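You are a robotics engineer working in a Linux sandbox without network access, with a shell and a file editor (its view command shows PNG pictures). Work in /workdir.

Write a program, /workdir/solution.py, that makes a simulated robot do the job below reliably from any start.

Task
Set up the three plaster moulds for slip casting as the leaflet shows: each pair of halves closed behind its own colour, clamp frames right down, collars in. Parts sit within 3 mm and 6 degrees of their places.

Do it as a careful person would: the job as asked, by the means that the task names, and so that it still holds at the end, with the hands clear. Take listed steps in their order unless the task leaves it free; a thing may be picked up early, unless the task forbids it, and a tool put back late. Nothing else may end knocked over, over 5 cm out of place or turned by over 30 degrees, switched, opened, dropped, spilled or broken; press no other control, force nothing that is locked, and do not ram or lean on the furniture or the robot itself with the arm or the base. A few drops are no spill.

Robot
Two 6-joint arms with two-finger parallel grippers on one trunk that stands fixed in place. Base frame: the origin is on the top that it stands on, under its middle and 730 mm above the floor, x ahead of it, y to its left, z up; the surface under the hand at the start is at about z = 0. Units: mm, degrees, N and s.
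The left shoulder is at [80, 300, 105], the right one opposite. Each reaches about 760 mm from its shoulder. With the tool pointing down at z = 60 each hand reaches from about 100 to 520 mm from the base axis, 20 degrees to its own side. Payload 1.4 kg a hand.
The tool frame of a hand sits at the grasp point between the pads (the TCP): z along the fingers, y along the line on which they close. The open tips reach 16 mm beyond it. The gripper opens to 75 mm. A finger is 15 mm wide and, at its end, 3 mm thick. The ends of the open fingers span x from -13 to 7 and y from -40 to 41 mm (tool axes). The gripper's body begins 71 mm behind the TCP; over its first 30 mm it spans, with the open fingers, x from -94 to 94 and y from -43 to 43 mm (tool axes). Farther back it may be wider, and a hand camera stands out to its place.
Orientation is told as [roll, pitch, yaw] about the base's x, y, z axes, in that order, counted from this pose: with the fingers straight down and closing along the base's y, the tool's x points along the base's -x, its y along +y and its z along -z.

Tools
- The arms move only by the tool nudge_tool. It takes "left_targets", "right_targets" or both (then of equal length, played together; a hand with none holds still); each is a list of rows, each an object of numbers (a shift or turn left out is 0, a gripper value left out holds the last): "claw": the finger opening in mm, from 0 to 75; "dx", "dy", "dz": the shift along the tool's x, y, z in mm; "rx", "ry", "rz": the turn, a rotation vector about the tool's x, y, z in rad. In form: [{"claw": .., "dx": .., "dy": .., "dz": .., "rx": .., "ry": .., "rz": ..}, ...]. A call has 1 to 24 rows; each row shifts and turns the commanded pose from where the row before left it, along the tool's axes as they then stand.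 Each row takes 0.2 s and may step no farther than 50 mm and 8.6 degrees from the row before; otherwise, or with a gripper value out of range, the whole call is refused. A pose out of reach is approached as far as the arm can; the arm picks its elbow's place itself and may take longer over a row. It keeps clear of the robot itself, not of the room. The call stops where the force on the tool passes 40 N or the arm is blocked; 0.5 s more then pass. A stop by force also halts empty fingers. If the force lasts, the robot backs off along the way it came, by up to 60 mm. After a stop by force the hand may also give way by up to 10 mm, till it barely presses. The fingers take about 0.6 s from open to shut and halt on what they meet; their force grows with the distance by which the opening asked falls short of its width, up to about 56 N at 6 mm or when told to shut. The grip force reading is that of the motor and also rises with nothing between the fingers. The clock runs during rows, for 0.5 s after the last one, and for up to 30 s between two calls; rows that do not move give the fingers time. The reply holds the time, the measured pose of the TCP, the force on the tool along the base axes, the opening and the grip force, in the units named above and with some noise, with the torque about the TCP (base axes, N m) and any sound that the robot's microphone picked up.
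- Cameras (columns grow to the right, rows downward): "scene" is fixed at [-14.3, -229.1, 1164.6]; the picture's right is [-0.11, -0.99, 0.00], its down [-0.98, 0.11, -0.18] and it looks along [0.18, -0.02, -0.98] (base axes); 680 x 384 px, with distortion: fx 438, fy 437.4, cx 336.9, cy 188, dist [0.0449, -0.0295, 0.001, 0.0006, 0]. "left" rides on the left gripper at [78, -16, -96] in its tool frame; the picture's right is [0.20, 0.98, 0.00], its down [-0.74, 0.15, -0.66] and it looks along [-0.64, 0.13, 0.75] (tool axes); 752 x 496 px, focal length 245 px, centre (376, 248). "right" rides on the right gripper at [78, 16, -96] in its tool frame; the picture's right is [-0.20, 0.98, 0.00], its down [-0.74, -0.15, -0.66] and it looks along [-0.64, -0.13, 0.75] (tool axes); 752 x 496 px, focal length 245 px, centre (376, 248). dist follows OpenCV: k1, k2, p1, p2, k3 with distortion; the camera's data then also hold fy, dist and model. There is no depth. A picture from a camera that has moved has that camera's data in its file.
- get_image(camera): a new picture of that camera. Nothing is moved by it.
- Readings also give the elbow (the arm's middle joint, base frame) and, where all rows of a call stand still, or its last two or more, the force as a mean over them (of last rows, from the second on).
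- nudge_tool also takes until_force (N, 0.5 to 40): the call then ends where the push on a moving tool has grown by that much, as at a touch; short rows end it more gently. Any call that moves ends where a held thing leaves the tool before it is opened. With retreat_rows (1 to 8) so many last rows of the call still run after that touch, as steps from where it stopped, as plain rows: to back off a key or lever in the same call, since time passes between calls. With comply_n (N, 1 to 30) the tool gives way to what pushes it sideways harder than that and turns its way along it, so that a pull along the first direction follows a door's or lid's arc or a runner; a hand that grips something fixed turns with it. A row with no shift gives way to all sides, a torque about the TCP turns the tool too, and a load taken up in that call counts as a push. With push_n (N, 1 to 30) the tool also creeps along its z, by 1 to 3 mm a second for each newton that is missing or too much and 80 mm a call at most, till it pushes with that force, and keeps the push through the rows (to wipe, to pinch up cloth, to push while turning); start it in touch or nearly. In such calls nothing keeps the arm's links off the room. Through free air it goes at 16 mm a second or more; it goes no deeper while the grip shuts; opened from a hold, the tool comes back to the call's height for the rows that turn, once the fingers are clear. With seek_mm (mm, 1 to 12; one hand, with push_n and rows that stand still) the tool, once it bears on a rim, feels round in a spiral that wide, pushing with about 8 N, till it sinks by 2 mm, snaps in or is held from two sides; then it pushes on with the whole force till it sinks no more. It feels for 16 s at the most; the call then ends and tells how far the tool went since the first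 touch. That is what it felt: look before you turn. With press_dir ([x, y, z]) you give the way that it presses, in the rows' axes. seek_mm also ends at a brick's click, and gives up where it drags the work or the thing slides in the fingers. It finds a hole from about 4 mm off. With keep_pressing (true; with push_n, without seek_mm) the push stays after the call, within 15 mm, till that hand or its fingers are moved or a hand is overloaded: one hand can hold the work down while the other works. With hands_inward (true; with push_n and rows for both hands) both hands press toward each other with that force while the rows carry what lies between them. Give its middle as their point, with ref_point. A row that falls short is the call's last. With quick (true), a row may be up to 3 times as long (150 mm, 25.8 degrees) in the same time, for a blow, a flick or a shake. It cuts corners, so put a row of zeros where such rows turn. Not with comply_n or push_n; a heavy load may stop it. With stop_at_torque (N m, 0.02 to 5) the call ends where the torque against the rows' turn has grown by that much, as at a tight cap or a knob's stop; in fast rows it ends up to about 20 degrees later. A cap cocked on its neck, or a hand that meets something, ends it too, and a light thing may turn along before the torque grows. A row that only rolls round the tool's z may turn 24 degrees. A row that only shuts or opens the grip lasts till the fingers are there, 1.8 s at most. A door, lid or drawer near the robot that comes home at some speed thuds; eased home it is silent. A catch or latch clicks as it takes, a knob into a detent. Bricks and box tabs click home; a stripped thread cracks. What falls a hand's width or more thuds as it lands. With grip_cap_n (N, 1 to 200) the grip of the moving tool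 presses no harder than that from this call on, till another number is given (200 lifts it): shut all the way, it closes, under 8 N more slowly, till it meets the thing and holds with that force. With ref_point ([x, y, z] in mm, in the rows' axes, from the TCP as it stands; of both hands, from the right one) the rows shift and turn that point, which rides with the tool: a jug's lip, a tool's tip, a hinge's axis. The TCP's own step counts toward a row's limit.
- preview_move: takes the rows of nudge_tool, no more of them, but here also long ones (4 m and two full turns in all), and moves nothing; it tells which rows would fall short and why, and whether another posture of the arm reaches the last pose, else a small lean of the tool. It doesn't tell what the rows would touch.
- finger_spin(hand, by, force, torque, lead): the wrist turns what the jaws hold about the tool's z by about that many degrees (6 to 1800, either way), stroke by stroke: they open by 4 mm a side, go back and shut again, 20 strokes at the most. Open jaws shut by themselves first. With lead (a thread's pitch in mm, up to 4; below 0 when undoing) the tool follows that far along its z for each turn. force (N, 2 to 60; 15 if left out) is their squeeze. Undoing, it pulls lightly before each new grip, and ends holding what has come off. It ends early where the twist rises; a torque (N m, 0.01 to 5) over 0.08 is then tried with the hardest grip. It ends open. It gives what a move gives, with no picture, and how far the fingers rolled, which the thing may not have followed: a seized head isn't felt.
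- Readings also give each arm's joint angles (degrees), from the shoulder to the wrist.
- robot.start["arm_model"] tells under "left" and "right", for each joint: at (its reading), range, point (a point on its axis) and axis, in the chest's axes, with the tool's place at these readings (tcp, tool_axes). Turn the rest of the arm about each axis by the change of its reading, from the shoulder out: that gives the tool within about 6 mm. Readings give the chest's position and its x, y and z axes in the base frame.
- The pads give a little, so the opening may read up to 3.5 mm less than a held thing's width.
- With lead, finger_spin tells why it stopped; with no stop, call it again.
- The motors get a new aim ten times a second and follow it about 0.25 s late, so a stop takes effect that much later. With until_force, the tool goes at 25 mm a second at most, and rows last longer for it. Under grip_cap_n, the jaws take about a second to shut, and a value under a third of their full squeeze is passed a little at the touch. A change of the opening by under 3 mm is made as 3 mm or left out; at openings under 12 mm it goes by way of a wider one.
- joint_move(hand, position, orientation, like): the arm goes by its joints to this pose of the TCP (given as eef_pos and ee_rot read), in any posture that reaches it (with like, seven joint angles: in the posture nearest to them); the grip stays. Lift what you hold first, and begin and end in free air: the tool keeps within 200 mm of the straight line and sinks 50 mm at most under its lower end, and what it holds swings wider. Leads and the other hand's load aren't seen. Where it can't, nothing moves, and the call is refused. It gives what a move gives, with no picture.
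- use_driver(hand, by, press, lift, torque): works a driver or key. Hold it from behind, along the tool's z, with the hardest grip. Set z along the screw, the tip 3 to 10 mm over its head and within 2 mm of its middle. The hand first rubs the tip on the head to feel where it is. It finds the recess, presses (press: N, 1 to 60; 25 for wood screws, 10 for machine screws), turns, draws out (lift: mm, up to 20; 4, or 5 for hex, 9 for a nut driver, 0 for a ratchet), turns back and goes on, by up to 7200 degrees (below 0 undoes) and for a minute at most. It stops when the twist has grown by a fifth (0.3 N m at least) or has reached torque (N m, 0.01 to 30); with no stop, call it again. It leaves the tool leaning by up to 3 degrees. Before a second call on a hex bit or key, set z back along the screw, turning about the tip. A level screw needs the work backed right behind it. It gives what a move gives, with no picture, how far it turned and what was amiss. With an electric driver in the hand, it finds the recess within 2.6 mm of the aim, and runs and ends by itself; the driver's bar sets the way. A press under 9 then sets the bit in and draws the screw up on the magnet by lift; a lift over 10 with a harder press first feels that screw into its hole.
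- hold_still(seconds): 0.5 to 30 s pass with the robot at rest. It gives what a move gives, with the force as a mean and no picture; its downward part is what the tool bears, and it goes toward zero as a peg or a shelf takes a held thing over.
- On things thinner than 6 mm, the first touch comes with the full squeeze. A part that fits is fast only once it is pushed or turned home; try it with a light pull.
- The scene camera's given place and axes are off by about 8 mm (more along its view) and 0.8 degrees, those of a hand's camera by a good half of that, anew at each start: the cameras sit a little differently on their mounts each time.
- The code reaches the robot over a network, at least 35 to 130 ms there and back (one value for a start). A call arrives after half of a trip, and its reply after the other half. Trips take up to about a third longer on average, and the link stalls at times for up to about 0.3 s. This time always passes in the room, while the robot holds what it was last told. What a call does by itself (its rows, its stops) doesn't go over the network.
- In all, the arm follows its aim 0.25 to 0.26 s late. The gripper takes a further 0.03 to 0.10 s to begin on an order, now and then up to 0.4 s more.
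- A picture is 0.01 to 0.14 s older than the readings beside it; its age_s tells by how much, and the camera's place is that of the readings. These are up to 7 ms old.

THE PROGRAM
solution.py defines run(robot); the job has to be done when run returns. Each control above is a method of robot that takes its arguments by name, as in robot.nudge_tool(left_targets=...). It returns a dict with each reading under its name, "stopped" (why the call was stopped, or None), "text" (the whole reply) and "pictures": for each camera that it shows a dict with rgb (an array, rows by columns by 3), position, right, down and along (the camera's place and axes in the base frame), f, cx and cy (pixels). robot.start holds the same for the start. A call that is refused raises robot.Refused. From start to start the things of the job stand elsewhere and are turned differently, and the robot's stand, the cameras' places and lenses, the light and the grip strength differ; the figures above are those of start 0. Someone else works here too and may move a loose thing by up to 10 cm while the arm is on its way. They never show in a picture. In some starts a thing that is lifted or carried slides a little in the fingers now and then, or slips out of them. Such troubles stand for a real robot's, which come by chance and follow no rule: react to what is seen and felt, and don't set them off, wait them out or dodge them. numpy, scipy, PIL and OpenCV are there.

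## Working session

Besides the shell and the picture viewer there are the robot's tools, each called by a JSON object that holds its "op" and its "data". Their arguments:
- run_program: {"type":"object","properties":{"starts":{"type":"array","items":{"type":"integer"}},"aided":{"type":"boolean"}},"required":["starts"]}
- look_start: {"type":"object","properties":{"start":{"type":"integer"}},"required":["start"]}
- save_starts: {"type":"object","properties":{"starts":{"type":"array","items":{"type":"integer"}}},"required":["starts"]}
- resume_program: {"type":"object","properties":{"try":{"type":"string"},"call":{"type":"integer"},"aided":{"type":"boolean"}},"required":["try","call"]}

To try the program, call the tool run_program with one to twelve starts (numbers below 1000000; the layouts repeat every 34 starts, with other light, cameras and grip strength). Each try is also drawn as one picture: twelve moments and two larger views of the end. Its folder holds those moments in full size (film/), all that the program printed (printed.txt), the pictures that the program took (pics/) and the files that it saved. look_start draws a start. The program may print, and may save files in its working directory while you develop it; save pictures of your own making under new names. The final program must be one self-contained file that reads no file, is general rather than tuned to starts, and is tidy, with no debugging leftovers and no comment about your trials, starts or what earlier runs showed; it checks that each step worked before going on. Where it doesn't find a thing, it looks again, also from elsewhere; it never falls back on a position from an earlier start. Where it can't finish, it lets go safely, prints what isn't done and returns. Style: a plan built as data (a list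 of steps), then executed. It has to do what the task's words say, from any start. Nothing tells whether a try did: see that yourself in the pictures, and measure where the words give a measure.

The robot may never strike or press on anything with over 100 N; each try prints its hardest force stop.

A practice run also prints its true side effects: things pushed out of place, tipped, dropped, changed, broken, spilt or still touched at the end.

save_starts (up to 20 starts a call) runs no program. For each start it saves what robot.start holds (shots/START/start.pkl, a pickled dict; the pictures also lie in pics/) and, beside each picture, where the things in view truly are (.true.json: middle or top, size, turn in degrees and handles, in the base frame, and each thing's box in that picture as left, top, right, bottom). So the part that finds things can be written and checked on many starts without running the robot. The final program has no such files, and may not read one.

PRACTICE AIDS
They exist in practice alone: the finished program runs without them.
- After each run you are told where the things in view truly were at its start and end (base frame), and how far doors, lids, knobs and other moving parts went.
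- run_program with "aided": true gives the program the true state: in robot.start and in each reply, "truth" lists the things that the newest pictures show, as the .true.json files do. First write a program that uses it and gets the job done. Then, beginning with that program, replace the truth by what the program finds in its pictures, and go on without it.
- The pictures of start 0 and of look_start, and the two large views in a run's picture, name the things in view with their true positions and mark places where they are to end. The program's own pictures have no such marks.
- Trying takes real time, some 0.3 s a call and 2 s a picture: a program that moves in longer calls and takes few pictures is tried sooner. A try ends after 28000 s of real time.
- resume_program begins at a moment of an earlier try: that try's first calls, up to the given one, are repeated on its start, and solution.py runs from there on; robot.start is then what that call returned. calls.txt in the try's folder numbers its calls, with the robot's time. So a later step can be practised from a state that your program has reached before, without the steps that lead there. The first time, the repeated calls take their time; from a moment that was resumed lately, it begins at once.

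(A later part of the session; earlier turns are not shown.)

```bash
cd /workdir; cat src/e_world.py src/f_find.py
```

```text
# ---------------------------------------------------------------- where the hands and the things truly are

def spread(place, turn):
    """A pose's covariance from its standard deviations in mm and in degrees."""
    return np.diag(np.r_[np.broadcast_to(place, 3), np.broadcast_to(turn, 3) * DEG] ** 2)


def in_axes(frame):
    """Maps a step in the outer axes to the same step in the frame's axes."""
    return np.kron(np.eye(2), frame[:3, :3].T)


# An arm's errors: joint offsets, joint play, its stand, its hand, and a rest that changes with the posture.
ERROR_MEANS = np.array([np.array([0, 0.5, 0, 0, 0, 0]) * DEG, np.array([0.1, 0.05, 0, 0.2, 0.15, 0.25]) * DEG,
                        [0, 0, 0, 0, -0.8 * DEG, 0], [-1.5, 0, 0, 0, 0, 0], np.zeros(6)])
ERROR_SIGMAS = np.array([np.array([0.8, 0.8, 2.2, 3, 1.5, 1.5]) * DEG, np.array([5, 5, 3, 15, 10, 25]) * DEG / 100,
                         [10, 3, 6, 0.4 * DEG, 0.9 * DEG, 0.3 * DEG], [1.5, 1.5, 3, *[0.3 * DEG] * 3],
                         [1.2, 1.2, 1.2, *[0.4 * DEG] * 3]])


@dataclass(eq=False)
class Thing:
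    shape: Shape
    pose: np.ndarray
    slot: np.ndarray          # its rows in the world's covariance
    lost: bool = False        # its place is not known, or it is in a hand
    misses: int = 0           # how often in a row it did not show where it should

    @property
    def centre(self):
        return apply(self.pose, self.shape.centre)


class World:
    """A Kalman filter over the errors of both arms and the poses of all things."""

    def __init__(self, arms):
        self.arms, self.things = arms, []
        self.errors = {arm.hand: ERROR_MEANS.copy() for arm in arms}
        self.slots = {arm.hand: i * 30 + np.arange(30) for i, arm in enumerate(arms)}
        self.last_postures = {arm.hand: arm.q for arm in arms}
        self.covariance = np.diag(np.tile(ERROR_SIGMAS.ravel() ** 2, len(arms)))

    def add(self, shape, place, doubt):
        size = len(self.covariance)
        self.covariance = np.pad(self.covariance, (0, 6))
        self.things.append(Thing(shape, place, size + np.arange(6)))
        self.put(self.things[-1], place, doubt)
        return self.things[-1]

    def put(self, thing, place, doubt, base=None):
        """Gives a thing a new pose, whose doubt is its own or comes on top of that of the thing that it stands on."""
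        thing.pose, thing.lost, thing.misses = place, False, 0
        self.covariance[thing.slot], self.covariance[:, thing.slot] = 0, 0
        if base:
            arm = lever(place[:3, 3] - base.pose[:3, 3])
            self.covariance[thing.slot] = arm @ self.covariance[base.slot]
            self.covariance[:, thing.slot] = self.covariance[:, base.slot] @ arm.T
        self.covariance[np.ix_(thing.slot, thing.slot)] += doubt

    def loosen(self, things, doubt):
        """Allows that the things have been moved as one."""
        rows = np.concatenate([thing.slot for thing in things])
        spreading = np.vstack([lever(thing.pose[:3, 3] - things[0].pose[:3, 3]) for thing in things])
        self.covariance[np.ix_(rows, rows)] += spreading @ doubt @ spreading.T

    def tool(self, arm, q=None):
        """The tool's true pose now, or in another posture with the play in its middle."""
        offsets, play, stand, hand, rest = self.errors[arm.hand]
        plain = arm.linkage.tool((arm.q - play * arm.lash if q is None else q) + offsets)
        return stepped(plain, lever(plain[:3, 3] - arm.linkage.base) @ stand + in_axes(plain).T @ hand + rest)

    def camera(self, arm):
        return self.tool(arm) @ arm.mount

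    def posture(self, arm, goal, frame=np.eye(4), slack=None):
        """The posture that truly brings a frame that rides on the tool to the goal.

        Given some slack, the big joints, which move by jerks, stay at rest where the others will do.
        """
        offsets = self.errors[arm.hand][0]
        fresh = arm.linkage.solve(goal @ inv(frame)) - offsets
        tries = [] if slack is None else [(arm.link, [3, 4, 5]), (arm.link, [1, 3, 4, 5])]
        weights = np.ones(6) if slack is None else 1 / slack
        for q, joints in [*tries, (fresh if np.isfinite(fresh).all() else arm.link, list(range(6)))]:
            q = q.copy()
            for _ in range(5):
                tool = self.tool(arm, q)
                error = weights * offset(tool @ frame, goal)
                slopes = weights[:, None] * (lever(tool[:3, :3] @ frame[:3, 3]) @ arm.linkage.jacobian(q + offsets))
                q[joints] += np.linalg.lstsq(slopes[:, joints], error, rcond=None)[0].clip(-0.3, 0.3)
            if np.abs(error).max() < 0.75 and arm.linkage.room(q) > 2 * DEG:
                break
        return q

    def advance(self, arm):
        """Lets the part of the arm's error that can't be foreseen fade as the arm moves."""
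        travel = np.abs(arm.q - self.last_postures[arm.hand])
        self.last_postures[arm.hand] = arm.q
        kept, rows = math.exp(-travel.sum() / (40 * DEG) - 0.004), self.slots[arm.hand][24:]
        self.errors[arm.hand][4] *= kept
        self.covariance[rows] *= kept
        self.covariance[:, rows] *= kept
        loose = arm.linkage.jacobian(arm.q) * np.minimum(travel + 0.03 * DEG, 0.6 * ERROR_MEANS[1])
        self.covariance[np.ix_(rows, rows)] += (1 - kept ** 2) * np.diag(ERROR_SIGMAS[4] ** 2) + loose @ loose.T

    def sight(self, arm, thing):
        """The thing's expected pose in the camera, its slopes against the filter's state, and its covariance."""
        tool, joints = self.tool(arm), arm.linkage.jacobian(arm.q)
        own = np.hstack([joints, -joints * arm.lash, lever(tool[:3, 3] - arm.linkage.base), in_axes(tool).T, np.eye(6)])
        camera = tool @ arm.mount
        slopes = np.zeros((6, len(self.covariance)))
        slopes[:, thing.slot] = in_axes(camera)
        slopes[:, self.slots[arm.hand]] = -in_axes(camera) @ lever(thing.pose[:3, 3] - tool[:3, 3]) @ own
        seen = inv(camera) @ thing.pose
        blur = spread(0.1 + norm(seen[:3, 3]) ** 2 / 150000, 0.15 if thing.shape.radius > 100 else 0.5)
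        return seen, slopes, slopes @ self.covariance @ slopes.T + blur

    def observe(self, arm, thing, fit):
        """Takes in a fit; one that the filter would not have believed counts less."""
        seen, slopes, doubt = self.sight(arm, thing)
        pull = fit.pull - fit.info @ offset(fit.seen, seen)
        force = np.linalg.solve(np.eye(6) + fit.info @ doubt, pull)
        doubt = doubt * max(1.0, force @ doubt @ force / 25)
        gain = self.covariance @ slopes.T @ np.linalg.inv(np.eye(6) + fit.info @ doubt)
        change = gain @ pull
        self.covariance -= gain @ fit.info @ slopes @ self.covariance
        self.covariance = (self.covariance + self.covariance.T) / 2
        for other in self.arms:
            self.errors[other.hand] += change[self.slots[other.hand]].reshape(5, 6)
            other.play = self.errors[other.hand][1].clip(0.03 * DEG, DEG)
        for other in self.things:
            other.pose = stepped(other.pose, change[other.slot])


# ---------------------------------------------------------------- finding things

CELL = 4.0
CORNER, EXTENT = np.array([-80.0, -840.0]), np.array([200, 420])
GRID = CORNER + CELL * np.moveaxis(np.indices(EXTENT), 0, -1)


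def robot_solids(linkage, q):
    """Solids around an arm's links."""
    points = linkage.chain(q)[0]
    knots = np.vstack([np.linspace(a, b, 4, endpoint=False) for a, b in zip(points, points[1:])] + [points[-1]])
    ball = drum([(22, -38), (42, -14), (42, 14), (22, 38)], 8)
    return [np.vstack([a + ball, b + ball]) for a, b in zip(knots, knots[1:])]


def base_solids(linkage):
    return [linkage.base + drum([(46, 0), (46, 130)]), linkage.base + box((-38, 38), (-102, 102), (0, 5))]


MAST = [drum([(22, z)]) - X * (z - 100) / 4.5 for z in range(100, 500, 50)]
TRUNK = [drum([(52, 0), (52, 40), (36, 115)])] + [np.vstack(pair) for pair in zip(MAST, MAST[1:])]


class View(Picture):
    """A hand camera's picture, with the state that the robot was in."""

    def __init__(self, arm, data, others=()):
        super().__init__(data)
        self.hand, self.linkage, self.mount, self.q, self.lash = arm.hand, arm.linkage, arm.mount, arm.q, arm.lash
        self.free = ~self.painted(gripper_solids(arm.opening), inv(self.mount), 3)
        for other in others:
            self.free &= ~self.painted(robot_solids(other.linkage, other.q), inv(self.camera), 4)
            self.free &= ~self.painted(gripper_solids(other.opening), inv(self.camera) @ other.linkage.tool(other.q), 12)
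        self.unexplained = self.free.copy()
        red, green, blue = np.moveaxis(np.log(self.smooth + 6), 2, 0)
        light = self.smooth.max(2)
        shade = np.clip((250 - light) / 150, 0, 1)
        a, b = green - red + 0.15 * shade, blue - green + 0.22 * shade
        self.colours = {"white": (a > -0.15) & (a < 0.1) & (b > -0.2) & (b < 0.08) & (light > 60),
                        "dark": (a > -0.05) & (a < 0.2) & (b > -0.03) & (b < 0.25) & (light < 125),
                        "orange": (a < -0.38) & (b < -0.5), "red": (a < -0.4) & (b > -0.5) & (a - b < -0.12),
                        "green": (a > 0.03) & (a - b > 0.4), "blue": (a > 0.05) & (b > 0.15) & (a + b > 0.3),
                        "brown": (a < -0.15) & (a > -0.4) & (b < -0.08) & (a - b < 0.08),
                        "wood": (a > -0.32) & (b < -0.2) & (a - b > 0.11)}

    def from_above(self, image, height):
        """The image as it lies on a level plane, over the grid."""
        back = inv(self.camera)
        plane = np.column_stack([back[:3, 1] * CELL, back[:3, 0] * CELL, apply(back, [*CORNER, height])])
        lens = np.array([[self.f, 0, self.middle[0]], [0, self.f, self.middle[1]], [0, 0, 1]])
        warped = cv2.warpPerspective(image.astype(np.uint8), lens @ plane, tuple(EXTENT[::-1].tolist()),
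                                     flags=cv2.INTER_NEAREST | cv2.WARP_INVERSE_MAP)
        return warped * (GRID @ back[2, :2] + back[2, 2] * height + back[2, 3] > 20)

    def likeness(self, shape, fit, hiders=()):
        """How well edges and colours speak for a fit; about 1 for a plain view of the right thing."""
        open_ = self.free.copy()
        for other, seen in hiders:
            if norm(apply(seen, other.centre)) < norm(apply(fit.seen, shape.centre)):
                open_ &= ~self.painted(other.corners, seen)
        body, score = self.painted(shape.corners, fit.seen) & open_, 0.0
        for colour, corners, face in shape.patches:
            if (fit.seen[:3, :3] @ face) @ unit(apply(fit.seen, corners[0])) < -0.15:
                mark = self.painted([corners], fit.seen) & open_
                score += 16 * ((mark & self.colours[colour]).sum() - 0.35 * mark.sum())
                body &= ~self.painted([corners], fit.seen, 1)
        score += (body & self.colours[shape.colour]).sum() - 0.3 * body.sum()
        if shape.colour == "white":
            score -= 10 * sum((body & self.colours[colour]).sum() for colour in POCKETS)
        size = 42 if shape.colour == "white" else shape.radius
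        area = (apply(fit.seen, shape.centre)[2] / self.f) ** 2 / (3 * size ** 2)
        return score * area + (fit.support - 0.5) * fit.length * shape.spacing / (4 * size)


def votes(views, image, height):
    """Over the grid: the share of the views, the near ones first, in which the image is set; and their weight."""
    total = weight = 0
    for view in views:
        nearness = 1 / (1 + (((GRID - view.camera[:2, 3]) ** 2).sum(2) / 280 ** 2) ** 2)
        total = total + nearness * view.from_above(image(view) & view.unexplained, height)
        weight = weight + nearness * view.from_above(view.unexplained, height)
    return (total / (weight + 0.15)).astype(np.float32), weight


def find_board(views):
    """A first guess of the board's pose."""
    share = votes(views, lambda v: v.colours["brown"], BOARD)[0] - votes(views, lambda v: v.colours["wood"], BOARD)[0]
    size = np.ptp(BOARD_SHAPE.outline[:, :2], axis=0) / CELL
    sums = cv2.blur(share, tuple(size[::-1].astype(int).tolist()), borderType=cv2.BORDER_CONSTANT)
    return pose([*GRID.reshape(-1, 2)[sums.argmax()], 0])


def fit_board(view, seen, doubt):
    """Lays the board over the brown in a picture, then onto its edges."""
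    rows, columns = np.nonzero(view.free[::9, ::9] & (view.colours["brown"] | view.colours["wood"])[::9, ::9])
    rays, signs = view.rays(9.0 * np.column_stack([columns, rows])), view.colours["brown"][9 * rows, 9 * columns] - 0.5
    chance, stiffness, half = np.random.default_rng(0), np.linalg.inv(doubt), BOARD_SHAPE.outline.max(0)[:2]

    def worth(step):
        back = inv(stepped(seen, step))
        ways = rays @ back[:3, :3].T
        hits = back[:2, 3] + ways[:, :2] * (back[2, 3] - BOARD) / np.maximum(-ways[:, 2:], 1e-6)
        return signs @ np.clip(0.5 + (half - np.abs(hits)).min(1) / 8, 0, 1) - step @ stiffness @ step / 2

    middle, scatter = np.zeros(6), doubt
    for _ in range(7):
        best = np.array(sorted(chance.multivariate_normal(middle, scatter, 120), key=worth)[-15:])
        middle, scatter = best.mean(0), 0.8 * np.cov(best.T) + 0.2 * scatter
    return fit_shape(view, BOARD_SHAPE, stepped(seen, middle), (seen, stiffness / 2), reaches=(6, 4, 3, 2, 2))


def in_front(view, shape, place, things):
    """Those of the things that may hide a part of the shape, with their poses in the camera."""
    back = inv(view.camera)
    aim = apply(back @ place, shape.centre)
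    hiders = []
    for thing in things:
        other = apply(back, thing.centre)
        gap = norm(other - aim * np.clip(other @ aim / (aim @ aim), 0, 1))
        if thing.shape is not BOARD_SHAPE and not thing.lost and gap < shape.radius + thing.shape.radius:
            hiders.append((thing.shape, back @ thing.pose))
    return hiders


def resting(shape, up, yaw, anchor=None):
    """The pose of a shape that rests on the plane z = 0, one of its axes up and its anchor over the origin."""
    turn = rot(Z * yaw) @ aligning(up, Z)
    middle = turn @ (shape.centre if anchor is None else anchor)
    return pose([-middle[0], -middle[1], -(shape.outline @ turn[2]).min()], turn)


def on_board(board, points):
    """How far inside the board's outline the points lie."""
    return (BOARD_SHAPE.outline.max(0)[:2] - np.abs(apply(inv(board), points)[..., :2])).min(-1)


def grounds(board, spot):
    """The planes that a thing may rest on at a spot: the board, the table, or the slope across the board's edge."""
    depth = on_board(board, spot)
    planes = [pose([*spot[:2], BOARD * (depth > -10)])]
    if -40 < depth < 10:
        inward = np.array([on_board(board, spot + way) - depth for way in (X, Y, Z)])
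        planes.append(pose([*spot[:2], min(BOARD, BOARD + 0.2 * depth)], rot(np.cross(unit(inward), Z) * 0.2)))
    return planes


def clearest(views, spot, radius):
    """The views in the order of how well they show a place."""
    def worth(view):
        there = apply(inv(view.camera), spot + drum([(radius, -10), (radius, 20)], 8))
        return (view.shows(view.pixels(there)) & (there[:, 2] > 20)).mean() ** 3 / max(180, norm(there.mean(0))) \
            * (norm(there.mean(0)) < 520)
    return sorted((view for view in views if worth(view) > 1 / 1400), key=worth, reverse=True)


@dataclass
class Guess:
    shape: Shape
    pose: np.ndarray
    doubt: np.ndarray
    scores: list = field(default_factory=list)

    def weigh(self, view, things):
        """Fits the guess to one more view."""
        seen, axes = inv(view.camera) @ self.pose, in_axes(view.camera)
        own, hiders = axes @ self.doubt @ axes.T, in_front(view, self.shape, self.pose, things)
        blur = spread(2 + norm(seen[:3, 3]) / 100, 1.5)
        fit = track(view, self.shape, seen, own + blur, hiders)
        self.scores.append(view.likeness(self.shape, fit, hiders))
        if fit.support > 0.5:
            gain = own @ np.linalg.inv(np.eye(6) + fit.info @ (own + blur))
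            self.pose = stepped(self.pose, axes.T @ gain @ (fit.pull - fit.info @ offset(fit.seen, seen)))
            self.doubt = axes.T @ (own - gain @ fit.info @ own) @ axes

    @property
    def score(self):
        lowest = apply(self.pose, self.shape.outline)[:, 2].min()
        return sum(self.scores) / (len(self.scores) + 0.5) - max(0, abs(lowest - BOARD / 2) - 9) / 20

    def overlaps(self, things):
        inner = apply(self.pose, self.shape.centre + 0.6 * (self.shape.outline - self.shape.centre))
        return any((apply(inv(t.pose), inner) @ planes[:, :3].T + planes[:, 3]).max(1).min() < -3
                   for t in things if not t.lost and t.shape is not BOARD_SHAPE for planes in t.shape.planes)


def identify(everything, spot, colour, shapes, board, things):
    """The likeliest thing at a spot where a colour shows: every way to lie is tried, the best in several views."""
    views = clearest(everything, spot, 35)
    doubt, tried = spread((7, 7, 5), 3 if BED_SHAPE in shapes else 6), []
    for view in views[:2]:
        back, near, starts = inv(view.camera), in_front(view, FOOT_SHAPE, pose(spot), things), []
        reach = 4 + 26 * view.f / max(100, apply(back, spot)[2])
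        for shape, ground in itertools.product(shapes, grounds(board, spot)[:1 if BED_SHAPE in shapes else 2]):
            anchor = next((corners.mean(0) for name, corners, _ in shape.patches if name == colour), None)
            for up in shape.ups[:1 if anchor is not None else None]:
                span = 360 / len(shape.twins) if up[2] > 0.99 else 360
                tries = [view.slide(shape, back @ ground @ resting(shape, up, yaw * DEG, anchor), reach, near)
                         for yaw in np.arange(0, span, 4 if shape is BED_SHAPE else 12)]
                scores = np.array([score for score, _ in tries])
                peaks = np.flatnonzero((scores >= np.roll(scores, 1)) & (scores >= np.roll(scores, -1)))
                for rank, i in enumerate(peaks[np.argsort(-scores[peaks])][:3]):
                    head_start = 0.1 * (rank == 0 and up[2] > 0.99)
                    starts.append((scores[i] + head_start, Guess(shape, view.camera @ tries[i][1], doubt)))
        for _, guess in sorted(starts, key=lambda start: -start[0])[:16]:
            guess.weigh(view, things)
            tried.append(guess)
    for count in (8, 3):
        tried = sorted((g for g in tried if not g.overlaps(things)), key=lambda g: -g.score)[:count]
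        if tried:
            views = clearest(everything, apply(tried[0].pose, tried[0].shape.centre), 35)[:5]
        for guess in tried:
            guess.scores, guess.doubt = [], doubt / 2
            for view in views:
                guess.weigh(view, things)
    return sorted(tried, key=lambda g: -g.score)


# What gives a thing away: a colour at a height, the size of its blot, the least share of the views, and the shapes.
CLUES = [("green", 24, 7, 0.1, [BED_SHAPE]), ("blue", 24, 7, 0.1, [BED_SHAPE]),
         *((colour, HEIGHTS[colour] + 6, 7, 0.07, [shape]) for colour, shape in HALF_SHAPES.items()),
         ("white", 24, 12, 0.25, [FOOT_SHAPE, *HALF_SHAPES.values()]),
         ("orange", 17, 20, 0.08, [FRAME_SHAPE]), ("dark", 22, 11, 0.25, [COLLAR_SHAPE])]
WANTED = {BED_SHAPE: 1, FOOT_SHAPE: 3, FRAME_SHAPE: 3, COLLAR_SHAPE: 3, **dict.fromkeys(HALF_SHAPES.values(), 2)}
SURE, POSSIBLE = 0.55, 0.4


class Sight:
    """Takes pictures, finds things in them and keeps the world up to date."""

    def __init__(self, robot, world):
        self.robot, self.world = robot, world
        self.board = self.leaflet = None
        self.cloth = np.zeros(EXTENT, np.float32)
        self.fixtures = TRUNK + [solid for arm in world.arms for solid in base_solids(arm.linkage)]

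    def snap(self, arm):
        view = View(arm, self.robot.get_image(camera=arm.hand)["pictures"][arm.hand],
                    [other for other in self.world.arms if other is not arm])
        view.camera = self.world.camera(view)
        note_view(view)  #DEV
        return view

    def settle(self, views):
        """Finds the board and the leaflet, and by the board the errors of the arms."""
        world = self.world
        self.board = world.add(BOARD_SHAPE, find_board(views), spread((25, 25, 0.1), (0.05, 0.05, 2)))
        for view in views:
            world.advance(view)
            seen, _, doubt = world.sight(view, self.board)
            fit = fit_board(view, seen, doubt)
            if fit.support > 0.5 and fit.length > 20:
                world.observe(view, self.board, fit)
        for view in views:
            self.follow(view)
        guess = Guess(LEAFLET_SHAPE, self.board.pose @ pose(175 * X), spread((12, 25, 3), (0.3, 3, 1)))
        for view in clearest(views, apply(guess.pose, LEAFLET_SHAPE.centre), 60)[:8]:
            guess.weigh(view, [])
        self.leaflet = world.add(LEAFLET_SHAPE, guess.pose, spread(1, 0.1))

    def follow(self, view, first=(), hiders=()):
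        """Fits the known things to a view; gives the fits of those that should show in it."""
        world, fits = self.world, {}
        world.advance(view)
        view.camera = world.camera(view)
        for thing in sorted(world.things, key=lambda t: (t not in first, t.shape.radius < 100,
                                                         norm(t.centre - view.camera[:3, 3]))):
            if thing.lost or thing is self.leaflet or norm(thing.centre - view.camera[:3, 3]) > 380 + thing.shape.radius:
                continue
            seen, _, doubt = world.sight(view, thing)
            near = [*in_front(view, thing.shape, thing.pose, set(world.things) - {thing}), *hiders]
            if view.edges(thing.shape, seen, near)[3].sum() < 25:
                continue
            fits[thing] = fit = track(view, thing.shape, seen, doubt, near)
            if fit.support > 0.6:
                world.observe(view, thing, fit)
                view.camera, thing.misses = world.camera(view), 0
            elif fit.support < 0.35 and fit.length * thing.shape.spacing > 4 * thing.shape.radius:
                thing.misses += 1
        log_view(view, fits, hiders)  #DEV
        return fits

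    def seeds(self, views, colour, height, size, least):
        """Spots where the views agree on a colour that no known thing accounts for, the clearest first."""
        share = cv2.GaussianBlur(votes(views, lambda v: v.colours[colour], height)[0], (0, 0), size / CELL)
        peaks = (share == cv2.dilate(share, np.ones((11, 11), np.uint8))) & (share > least)
        spots = np.column_stack([GRID[peaks], np.full(peaks.sum(), height)])[np.argsort(-share[peaks])]
        behind = apply(inv(self.leaflet.pose), spots)
        return spots[(spots[:, 0] > -45) & (spots[:, 0] < 640) & (on_board(self.board.pose, spots) > -260)
                     & ((behind[:, 0] < -5) | (np.abs(behind[:, 1]) > 235))]

    def account(self, views, things):
        for view in views:
            back = inv(view.camera)
            view.unexplained = view.free & ~view.painted(
                self.fixtures + [apply(t.pose, corners) for t in things for corners in t.shape.corners
                                 if t is not self.board and not t.lost], back, 3)

    def discover(self, views, wanted):
        """Guesses for the things that are wanted (a count for each shape), the surest first."""
        found = []
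        for *clue, shapes in CLUES:
            shapes, tried = [shape for shape in shapes if wanted.get(shape)], []
            for _ in range(24 if len(shapes) > 1 else 9):
                if all(sum(g.shape is shape and g.score > SURE for g in found) >= wanted[shape] for shape in shapes):
                    break
                things = self.world.things + [Thing(guess.shape, guess.pose, None) for guess in found]
                self.account(views, things)
                spot = next((s for s in self.seeds(views, *clue) if all(norm(s - t) > 20 for t in tried)), None)
                if spot is None:
                    break
                best = identify(views, spot, clue[0], shapes, self.board.pose, things)[:1]
                if best and best[0].score > (POSSIBLE if clue[0] not in POCKETS else SURE):
                    found += best
                else:
                    tried.append(spot)
        return sorted(found, key=lambda g: -g.score)

    def missing(self):
        counts = {shape: count - sum(t.shape is shape and not t.lost for t in self.world.things)
                  for shape, count in WANTED.items()}
        return {shape: count for shape, count in counts.items() if count}

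    def seat(self, shape, place):
        """The pose and its doubt; a thing that lies level on the board or on the table is set down on it."""
        up = max(shape.ups, key=lambda axis: place[2, :3] @ axis)
        level = pose(place[:3, 3], aligning(place[:3, :3] @ up, Z) @ place[:3, :3])
        corners = apply(level, shape.outline)
        lowest = corners[:, 2].min()
        depths = on_board(self.board.pose, corners[corners[:, 2] < lowest + 1])
        if angle(place[:3, :3] @ up, Z) * shape.radius < 4.5 + 2 * (shape is COLLAR_SHAPE) and (
                depths.mean() > 6 or depths.max() < -3):
            ground = BOARD * (depths.mean() > 0)
            if abs(lowest - ground) < 8:
                return shifted(level, (ground - lowest) * Z), spread((6, 6, 0.4), (0.3, 0.3, 3))
        return place, spread((6, 6, 5), 3)

    def take_stock(self, views):
        """Looks for what is missing in the views, and enters what it finds in the world."""
        world, found = self.world, []
        for guess in self.discover(views, self.missing()):
            if guess.shape in self.missing():
                lost = [thing for thing in world.things if thing.lost and thing.shape is guess.shape]
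                found.append(min(lost, key=lambda t: norm(t.pose[:3, 3] - guess.pose[:3, 3])) if lost
                             else world.add(guess.shape, guess.pose, guess.doubt))
                world.put(found[-1], guess.pose, guess.doubt)
        for _ in range(2 if found else 0):
            for thing in found:
                world.put(thing, *self.seat(thing.shape, thing.pose))
            for view in views:
                self.follow(view)

    def clutter(self, views):
        """Over the grid, the height of the red cloth that lies about, carved from its outlines."""
        self.account(views, self.world.things)
        blots = {}
        for view in views:
            red = view.colours["red"] & view.unexplained
            warm = cv2.morphologyEx((red | view.colours["orange"] & view.unexplained).astype(np.uint8),
                                    cv2.MORPH_CLOSE, np.ones((7, 7), np.uint8))
            count, labels = cv2.connectedComponents(warm)
            blots[view] = np.zeros_like(warm)
            for label in np.flatnonzero(np.bincount(labels[red], minlength=count) > 400):
                cv2.fillConvexPoly(blots[view], cv2.convexHull(np.argwhere((labels == label) & red)[:, ::-1]), 1)
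        heights = np.zeros(EXTENT, np.float32)
        for height in range(10, 170, 10):
            share, weight = votes(views, lambda v: blots[v] > 0, height)
            heights[(share * (weight + 0.15) > 0.7 * weight) & (weight > 0.15) & (heights == height - 10)] = height
        heights = cv2.morphologyEx(heights, cv2.MORPH_OPEN, disc(3))
        count, labels = cv2.connectedComponents((heights > 0).astype(np.uint8))
        heap = (np.bincount(labels[heights > 70], minlength=count) > 60)[labels] & (heights > 0)
        return heap * np.minimum(heights, 30 + 2.5 * CELL * cv2.distanceTransform(heap.astype(np.uint8), cv2.DIST_L2, 5))
```

```bash
cd /workdir; cat src/g_plan.py src/h_steps.py
```

```text
# ---------------------------------------------------------------- grips, obstacles and routes

BITE = np.array([0, 0, 10.0])     # the point between the fingertips that a grip is aimed by (tool axes)
SLACK = 15                        # how much wider than the thing the fingers open


def surface(solids, spacing):
    """Points that cover the surfaces of convex solids."""
    points = []
    for corners in solids:
        for a, b, c in corners[ConvexHull(corners).simplices]:
            count = math.ceil(2 * max(norm(a - b), norm(a - c), norm(b - c)) / spacing)
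            i, j = np.triu_indices(count + 1)
            points.append(a + np.outer(i / count, b - a) + np.outer(1 - j / count, c - a))
    points = np.vstack([*solids, *points])
    firsts = np.unique(np.round(points / spacing), axis=0, return_index=True)[1]
    return np.unique(np.vstack([*solids, points[firsts]]), axis=0)


@functools.cache
def hand_points(opening):
    """Points on the fingers, the gripper's body, its motor and its camera (tool axes)."""
    solids = gripper_solids(opening)
    body = [box((-88, 11), (-48, 48), (-106, -68)), box((8, 93), (-30, 30), (-125, -81)),
            drum([(36, -215), (36, -106)], 8) - 45 * X]
    return np.vstack([surface(solids[0:10:5], 5), surface(solids[1:5] + solids[6:10], 13), surface(body, 20)])


@functools.cache
def shape_points(shape):
    return surface(shape.corners, 9)


@dataclass
class Grip:
    pose: np.ndarray          # the tool in the thing's axes
    width: float
    cost: float


def grip_at(point, lean, flip, width, cost=0.0):
    """The fingers close along the thing's y; the hand leans from its z toward its x."""
    turn = turns(1, lean * DEG) @ TOOL_DOWN @ turns(2, flip * math.pi)
    return Grip(pose(np.asarray(point, float) - turn @ BITE, turn), width, cost)


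@functools.cache
def grips(shape):
    if shape in HALF_SHAPES.values():
        height, found = shape.outline[:, 2].max(), []
        step = height - SHOULDER
        for lean, flip in itertools.product(range(-130, 131, 10), (0, 1)):
            if abs(lean) <= 50:
                found += [grip_at((x, 0, step - 8), lean, flip, 56, cost) for x, cost in ((-14, 0), (-19, 0.2))]
            if abs(lean) >= 40:
                found.append(grip_at((-14 + 3 * np.sign(lean), 0, step - 9), lean, flip, 56, 0.1))
            if 50 <= abs(lean) <= 60:
                found.append(grip_at((-12.5 + np.sign(lean), 0, height - 10), lean, flip, 50, 0.6))
        return found
    width, heights = {FOOT_SHAPE: (56, (15, 18)), FRAME_SHAPE: (58, (9.5, 13)), COLLAR_SHAPE: (42, (17, 20))}[shape]
    return [grip_at((0, 0, height + abs(lean) / 12), lean, 0, width, cost)
            for lean in range(-40, 41, 10) for height, cost in zip(heights, (0, 0.8))]


def overhang(grip, shape, below):
    """How far the fingers stand out over a half's parting face, below some height."""
    points = apply(grip.pose, hand_points(grip.width))
    return points[points[:, 2] < below, 0].max(initial=-99)


def raster(solids, step, heights):
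    """Raises a height map to the tops of convex solids."""
    for corners in solids:
        planes = ConvexHull(corners).equations
        low = np.maximum((corners.min(0)[:2] - CORNER) // step, 0).astype(int)
        high = np.minimum((corners.max(0)[:2] - CORNER) // step + 2, heights.shape).astype(int)
        if (high > low).all():
            cells = CORNER + step * (low + np.moveaxis(np.indices(high - low), 0, -1))
            slope = np.where(np.abs(planes[:, 2]) < 1e-4, 1e-4, planes[:, 2])
            levels = -(cells @ planes[:, :2].T + planes[:, 3] - 0.5) / slope
            top, bottom = levels[..., slope > 0].min(-1), levels[..., slope < 0].max(-1)
            patch = heights[low[0]:high[0], low[1]:high[1]]
            np.maximum(patch, np.where(top >= bottom, top, 0), out=patch)
    return heights


class Terrain:
    """Height maps of what the hand has to keep clear of, each with a wider margin than the one before."""
    STEP, MARGINS, COSTS = 2.0, (2, 6, 12), (np.inf, 3.0, 0.6, 0.0)

    def __init__(self, sight, without=(), resting_arm=None):
        def heights(solids):
            return raster(solids, self.STEP, np.zeros(EXTENT * int(CELL / self.STEP), np.float32))

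        def placed(things):
            return [apply(thing.pose, corners) for thing in things for corners in thing.shape.corners]

        things = [thing for thing in sight.world.things if thing not in without and not thing.lost]
        floors = [thing for thing in things if thing.shape in (BOARD_SHAPE, BED_SHAPE)]
        self.floor = heights(placed(floors) + [base_solids(arm.linkage)[1] for arm in sight.world.arms])
        self.parts = heights(placed(set(things) - set(floors) - {sight.leaflet}))
        fixed = placed([sight.leaflet]) + TRUNK + [base_solids(arm.linkage)[0] for arm in sight.world.arms]
        if resting_arm:
            fixed += robot_solids(resting_arm.linkage, resting_arm.q)
            fixed.append(apply(sight.world.tool(resting_arm), box((-95, 95), (-65, 65), (-130, 16))))
        fixed = grown(heights(fixed), 4)
        cloth = cv2.resize(sight.cloth, self.floor.shape[::-1], interpolation=cv2.INTER_NEAREST)
        self.maps = []
        for margin in self.MARGINS:
            solid = np.maximum(grown(np.maximum(self.parts, fixed), margin // 2), grown(cloth, min(6, 2 * margin - 12)))
            self.maps.append(np.maximum(grown(self.floor, 1) + 0.5 + margin / 8, solid + margin * (solid > 0)))
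        self.wide = grown(self.maps[0], 18)

    def at(self, heights, points):
        cells = np.clip((points[..., :2] - CORNER) / self.STEP + 0.5, 0, np.array(heights.shape) - 1).astype(int)
        return heights[cells[..., 0], cells[..., 1]]

    def cost(self, tools, points):
        """For each pose of the tool, the cost of how near the points (tool axes) come to anything."""
        there = points @ tools[:, :3, :3].transpose(0, 2, 1) + tools[:, None, :3, 3]
        return np.take(self.COSTS, sum((there[..., 2] > self.at(heights, there)).all(1) for heights in self.maps))

    def spares_arm(self, linkage, postures):
        """Whether the forearm stays clear in each posture."""
        points = linkage.chain(postures)[0]
        there = np.linspace(points[:, 1], points[:, 2], 7, axis=1)
        return (there[..., 2] - 38 > self.at(self.wide, there)).all(1)


def grown(heights, cells):
    return cv2.dilate(heights, disc(cells)) if cells >= 0 else cv2.erode(heights, disc(-cells))


def upward(tools):
    """The way that comes nearest to straight up and still runs along the pads."""
    closing = tools[..., :3, 1]
    return unit(Z - closing * closing[..., 2:])


def raised(tools, by):
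    higher = tools.copy()
    higher[..., :3, 3] += upward(tools) * by
    return higher


def reach_cost(world, arm, tools, rise):
    """How awkward it is for an arm to take these poses and to rise from them."""
    offsets, _, stand = world.errors[arm.hand][:3]
    back = pose(arm.linkage.base) @ inv(stepped(pose(arm.linkage.base), stand))
    low, high = (arm.linkage.solve(back @ t) - offsets for t in (tools, raised(tools, rise)))
    room = np.minimum(arm.linkage.room(low), arm.linkage.room(high) + 2 * DEG) / DEG
    with np.errstate(invalid="ignore"):
        cost = (1 + tools[..., 2, 2]) * 5 + np.maximum(0, 12 - room) / 6 + np.maximum(0, 2 - low[..., 2] / (20 * DEG))
        return np.where(room > 4, cost, np.inf)


@dataclass
class Move:
    """One pick and the placement that follows it."""
    arm: Arm
    grip: Grip
    twin: np.ndarray          # which of the thing's like sides the grip is counted from
    pick: np.ndarray          # the tool in the thing's axes as the fingers close
    goal: np.ndarray          # where the thing ends, counted from that side
    final: bool
    cost: float


class Router:
    """Finds the cheapest chain of grips that takes a thing to a goal, setting it down on the way if need be."""
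    RELAY = 4.0
    SLANTS = (0, -10, 10, -20, 20)     # the fingers may meet a far thing askew; it turns as they close

    def __init__(self, sight, thing, barred=()):
        self.sight, self.world, self.thing, self.shape = sight, sight.world, thing, thing.shape
        self.terrain, self.grips = Terrain(sight, [thing]), grips(thing.shape)
        self.twins = thing.shape.twins[::2 if len(thing.shape.twins) > 4 else 1]
        self.sides = self.twins[:, None] @ np.array([grip.pose for grip in self.grips])
        self.rise = 30 + self.shape.radius / 2
        slants = [pose(BITE) @ pose(turn=turns(0, slant * DEG)) @ pose(-BITE) for slant in self.SLANTS]
        self.picks = np.concatenate([self.sides @ slant for slant in slants])
        points = apply(thing.pose, shape_points(thing.shape))
        sunk = np.clip((self.terrain.at(self.terrain.floor, points) - points[:, 2]).max() - 0.5, 0, 8)
        self.first = self.costs(shifted(thing.pose, sunk * Z), self.terrain, self.picks)
        self.first += np.repeat(np.abs(self.SLANTS) / 4, len(self.twins))[:, None]
        for hand, grip in barred:
            self.first[HANDS.index(hand), :, [g is grip for g in self.grips]] += 3
        self.stops = None

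    def reach(self, places, sides):
        """Costs by place, arm, side and grip, as far as the arms' reach goes."""
        tools = places[:, None, None] @ sides
        own = np.array([grip.cost for grip in self.grips])
        costs = np.full((len(places), 2) + sides.shape[:2], np.inf)
        for i, arm in enumerate(self.world.arms):
            near = (tools[..., 2, 2] < -0.45) & (np.linalg.norm(tools[..., :3, 3] - arm.linkage.base, axis=-1) < 640)
            costs[:, i][near] = reach_cost(self.world, arm, tools[near], self.rise)
        return costs + own / 2

    def costs(self, place, terrain, sides=None):
        """Costs by arm, side and grip of holding the thing at a place."""
        sides = self.sides if sides is None else sides
        costs = self.reach(place[None], sides)[0]
        for g in np.flatnonzero(np.isfinite(costs).any((0, 1))):
            tools, points = place @ sides[:, g], hand_points(self.grips[g].width + SLACK)
            costs[:, :, g] += np.maximum(terrain.cost(tools, points), terrain.cost(raised(tools, 25), points))
        for i, arm in enumerate(self.world.arms):
            open_ = np.isfinite(costs[i])
            postures = np.nan_to_num(arm.linkage.solve(place @ sides[open_]))
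            costs[i][open_] += np.where(terrain.spares_arm(arm.linkage, postures), 0, np.inf)
        return costs

    def lay_out_stops(self):
        """Poses in which the thing could be set down on free, level ground."""
        terrain, board = self.terrain, self.sight.board.pose
        spots = np.column_stack([GRID[::7, ::7].reshape(-1, 2), np.zeros(GRID[::7, ::7].size // 2)])
        depth, size = on_board(board, spots), self.shape.radius
        spots[:, 2] = BOARD * (depth > 0)
        free = terrain.at(grown(np.maximum(terrain.floor, terrain.maps[0] - 2), int(size / 2) + 6), spots) < spots[:, 2] + 1.5
        spots = spots[free & (np.abs(depth) > size) & (depth > -130) & (spots[:, 0] > 90)]
        ups = self.shape.ups[:1]
        if self.shape in HALF_SHAPES.values():
            ups += [up for up in self.shape.ups[1:] if self.thing.pose[2, :3] @ up > 0.7]
        turned = [resting(self.shape, up, yaw * DEG) for up in ups for yaw in range(0, 360 // len(self.twins), 20)]
        self.stops = np.array([shifted(place, spot) for spot in spots for place in turned]).reshape(-1, 4, 4)
        self.detours = np.linalg.norm(self.stops[:, :2, 3] - self.thing.pose[:2, 3], axis=1) / 1000
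        self.table = self.reach(self.stops, self.sides).min(2).reshape(len(self.stops), -1)
        for first in range(len(turned)):
            tools = turned[first] @ self.sides[0]
            low = [(hand_points(g.width) @ t[2, :3]).min() + t[2, 3] < 0.8 for g, t in zip(self.grips, tools)]
            self.table[first::len(turned), np.tile(low, 2)] = np.inf
        self.checked = {}

    def route(self, goal, last):
        """The first move of the cheapest chain; last holds the costs of ending at the goal."""
        start, end = self.first.min(1).ravel(), last.min(1).ravel()
        if not (np.isfinite(start).any() and np.isfinite(end).any()):
            return None
        chain, cost = [int((start + end).argmin())], (start + end).min()
        if cost > start.min() + end.min() + self.RELAY:
            if self.stops is None:
                self.lay_out_stops()
            chain, cost = self.search(start, end)
        if not np.isfinite(cost):
            return None
        i, g = divmod(chain[0], len(self.grips))
        place, costs = (goal, last) if len(chain) == 1 else (self.stops[chain[1]], self.checked[chain[1]])
        side = self.first[i, :, g].argmin()
        return Move(self.world.arms[i], self.grips[g], self.twins[side % len(self.twins)], self.picks[side, g],
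                    place @ self.twins[costs[i, :, g].argmin()], len(chain) == 1, float(cost))

    def search(self, start, end):
        """The cheapest chain of grips and stops; a stop is checked for obstacles once a chain passes it."""
        while True:
            holds, rests = [start], []
            for _ in range(3 if len(self.stops) else 0):
                rests.append((holds[-1] + self.table).min(1) + self.detours + self.RELAY)
                holds.append((rests[-1][:, None] + self.table).min(0))
            totals = np.array(holds) + end
            count, grip = np.unravel_index(totals.argmin(), totals.shape)
            chain = [int(grip)]
            for level in reversed(range(count)):
                stop = int((rests[level] + self.table[:, chain[0]]).argmin())
                chain = [int((holds[level] + self.table[stop]).argmin()), stop] + chain
            fresh = set(chain[1::2]) - set(self.checked)
            if not fresh or not np.isfinite(totals.min()):
                return chain, totals.min()
            for stop in fresh:
                self.checked[stop] = self.costs(self.stops[stop], self.terrain)
                self.table[stop] = self.checked[stop].min(1).ravel()


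def aloft(linkage, q, height, inward=1.0):
    """A posture like q, but with the hand at least so high; it leans outward as far as that needs."""
    tool, swing = linkage.tool(q), turns(2, q[0])
    place = tool[:3, 3] + Z * max(0, height - tool[2, 3])
    out = (place - linkage.base) @ swing[:, 0]
    tries = [pose(place - swing[:, 0] * (out - min(out, max(170, out * inward)) + nearer),
                  rot(-swing[:, 1] * lean * DEG) @ tool[:3, :3])
             for nearer in (0, 40, 80, 130) for lean in (0, 5, 10, 15, 20, 25, 30, 40)]
    postures = linkage.solve(np.array(tries))
    return postures[np.argmax(linkage.room(postures) > 3 * DEG)]


def transit(world, terrain, arm, goal, points, lowest=0):
    """Postures that lead to the goal posture, as low as is safe for the points (tool axes); None if there are none."""
    linkage, error = arm.linkage, inv(arm.linkage.tool(arm.link)) @ world.tool(arm)
    best = np.inf, None
    for inward, height in itertools.product((1.0, 0.6), np.unique(np.maximum(lowest, [0, 70, 95, 120, 145, 170, 200, 230, 270]))):
        path = [aloft(linkage, q, height, inward) for q in (arm.link, goal)] * (height > 0) + [goal]
        if inward < 1:
            path = [aloft(linkage, arm.link, height), *path[:-1], aloft(linkage, goal, height), goal]
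        knots = [arm.link, *path]
        postures = np.vstack([np.linspace(a, b, 2 + int(np.abs(b - a).max() / (3 * DEG))) for a, b in zip(knots, knots[1:])])
        if (linkage.room(postures) > 0).all() and terrain.spares_arm(linkage, postures).all():
            tools = linkage.tool(postures) @ error
            ends = np.minimum(*(np.linalg.norm(tools[:, :3, 3] - tools[i, :3, 3], axis=1) for i in (0, -1)))
            tools[:, 2, 3] -= np.clip(ends / 4 - 2, -2, 12)
            costs = terrain.cost(tools, points)
            cost = np.where(ends < 25, np.minimum(costs, 0.1 * np.isfinite(costs) + 2 * np.isinf(costs)), costs).max()
            if cost < best[0]:
                best = cost, path
            if cost <= 0.1:
                break
    return best[1]


def lookout(linkage, swing, out, height, lean, roll):
    """A posture high over the table; swing and roll count toward the arm's own side."""
    side = np.sign(linkage.base[1])
    turn = turns(2, side * swing * DEG)
    q = linkage.solve(pose(linkage.base + turn @ (out, 0, height), turn @ turns(1, -lean * DEG) @ TOOL_DOWN))
    return np.r_[q[:5], side * roll * DEG]


def viewpoints(world, terrain, spot, count, arms):
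    """Arms and postures from which a hand camera sees a spot well, each from another side."""
    options = []
    for arm in arms:
        family = np.array([lookout(arm.linkage, swing, out, *level, roll) for swing, out, level, roll in itertools.product(
            range(-105, 106, 15), (170, 230, 290, 350, 410), ((200, 14), (160, 8), (160, 25)), range(-110, 111, 55))])
        family = family[arm.linkage.room(family) > 3 * DEG]
        tools = arm.linkage.tool(family + world.errors[arm.hand][0])
        rays = spot - (tools @ arm.mount)[:, :3, 3]
        own = (rays[:, None] @ tools[:, :3, :3])[:, 0]
        good = (np.abs(np.arctan2(-own[:, 0], own[:, 2]) - 21 * DEG) < 9 * DEG) & (np.abs(own[:, 1]) < 0.4 * own[:, 2])
        if good.any():
            good[good] = (terrain.cost(tools[good] - 15 * np.outer(np.eye(4)[2], np.eye(4)[3]), hand_points(75)) == 0) \
                & terrain.spares_arm(arm.linkage, family[good])
        options += [(arm, q, ray) for q, ray in zip(family[good], rays[good])]
    chosen = []
    while options and len(chosen) < count:
        options.sort(key=lambda o: norm(o[2]) - 250 * min([angle(o[2], c[2]) for c in chosen] + [0.7]))
        chosen.append(options.pop(0))
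    return [(arm, q) for arm, q, _ in chosen]


# ---------------------------------------------------------------- the plan

@dataclass(frozen=True)
class Step:
    """One part to be put in its place on the bed."""
    stage: str
    colour: str
    shape: Shape
    height: float             # of its place over the bed's underside
    fits: tuple = ()          # the earlier stages that it is lined up with
    turned: bool = False
    depth: float = 0.0        # how far it sinks into or over what takes it
    slide: float = 0.0        # how far it is slid along the bed

    @property
    def place(self):
        return pose((POCKETS[self.colour], 0, self.height), turns(2, math.pi * self.turned))

    def __str__(self):
        return f"{self.stage} of the {self.colour} mould"


def leaflet_steps():
    """The leaflet's steps in their order; within each, the three moulds may be served in any order."""
    base, halves = FLOOR + FOOT, ("left half", "right half")
    return [
        [Step("foot", c, FOOT_SHAPE, FLOOR, depth=6) for c in POCKETS],
        [Step("left half", c, HALF_SHAPES[c], base, ("foot",), slide=8) for c in POCKETS],
        [Step("right half", c, HALF_SHAPES[c], base, ("left half",), turned=True, slide=8) for c in POCKETS],
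        [Step("frame", c, FRAME_SHAPE, base + HEIGHTS[c] - SHOULDER, halves, depth=SHOULDER) for c in POCKETS],
        [Step("collar", c, COLLAR_SHAPE, base + HEIGHTS[c] - SPIGOT, halves, depth=SPIGOT) for c in POCKETS],
    ]


def ending(router, step, goal, mould):
    """The costs of each way to hold the part as it goes into its place; mould holds the parts already there."""
    terrain = Terrain(router.sight, [router.thing, *mould])
    costs = np.maximum(*(router.costs(goal @ pose(way), terrain) for way in ((0, 0, 0), (-step.slide, 0, step.depth))))
    top = step.shape.outline[:, 2].max()
    for g, grip in enumerate(router.grips):
        lean = angle(grip.pose[:3, 2], -Z)
        costs[:, :, g] += np.inf if lean > 41 * DEG else (lean / (25 * DEG)) ** 2
        if step.turned:
            beside, above = overhang(grip, step.shape, top - SHOULDER + 1), overhang(grip, step.shape, top)
            costs[:, :, g] += np.inf if beside > -1.5 else 1.0 * (above > -1)
    return costs
```

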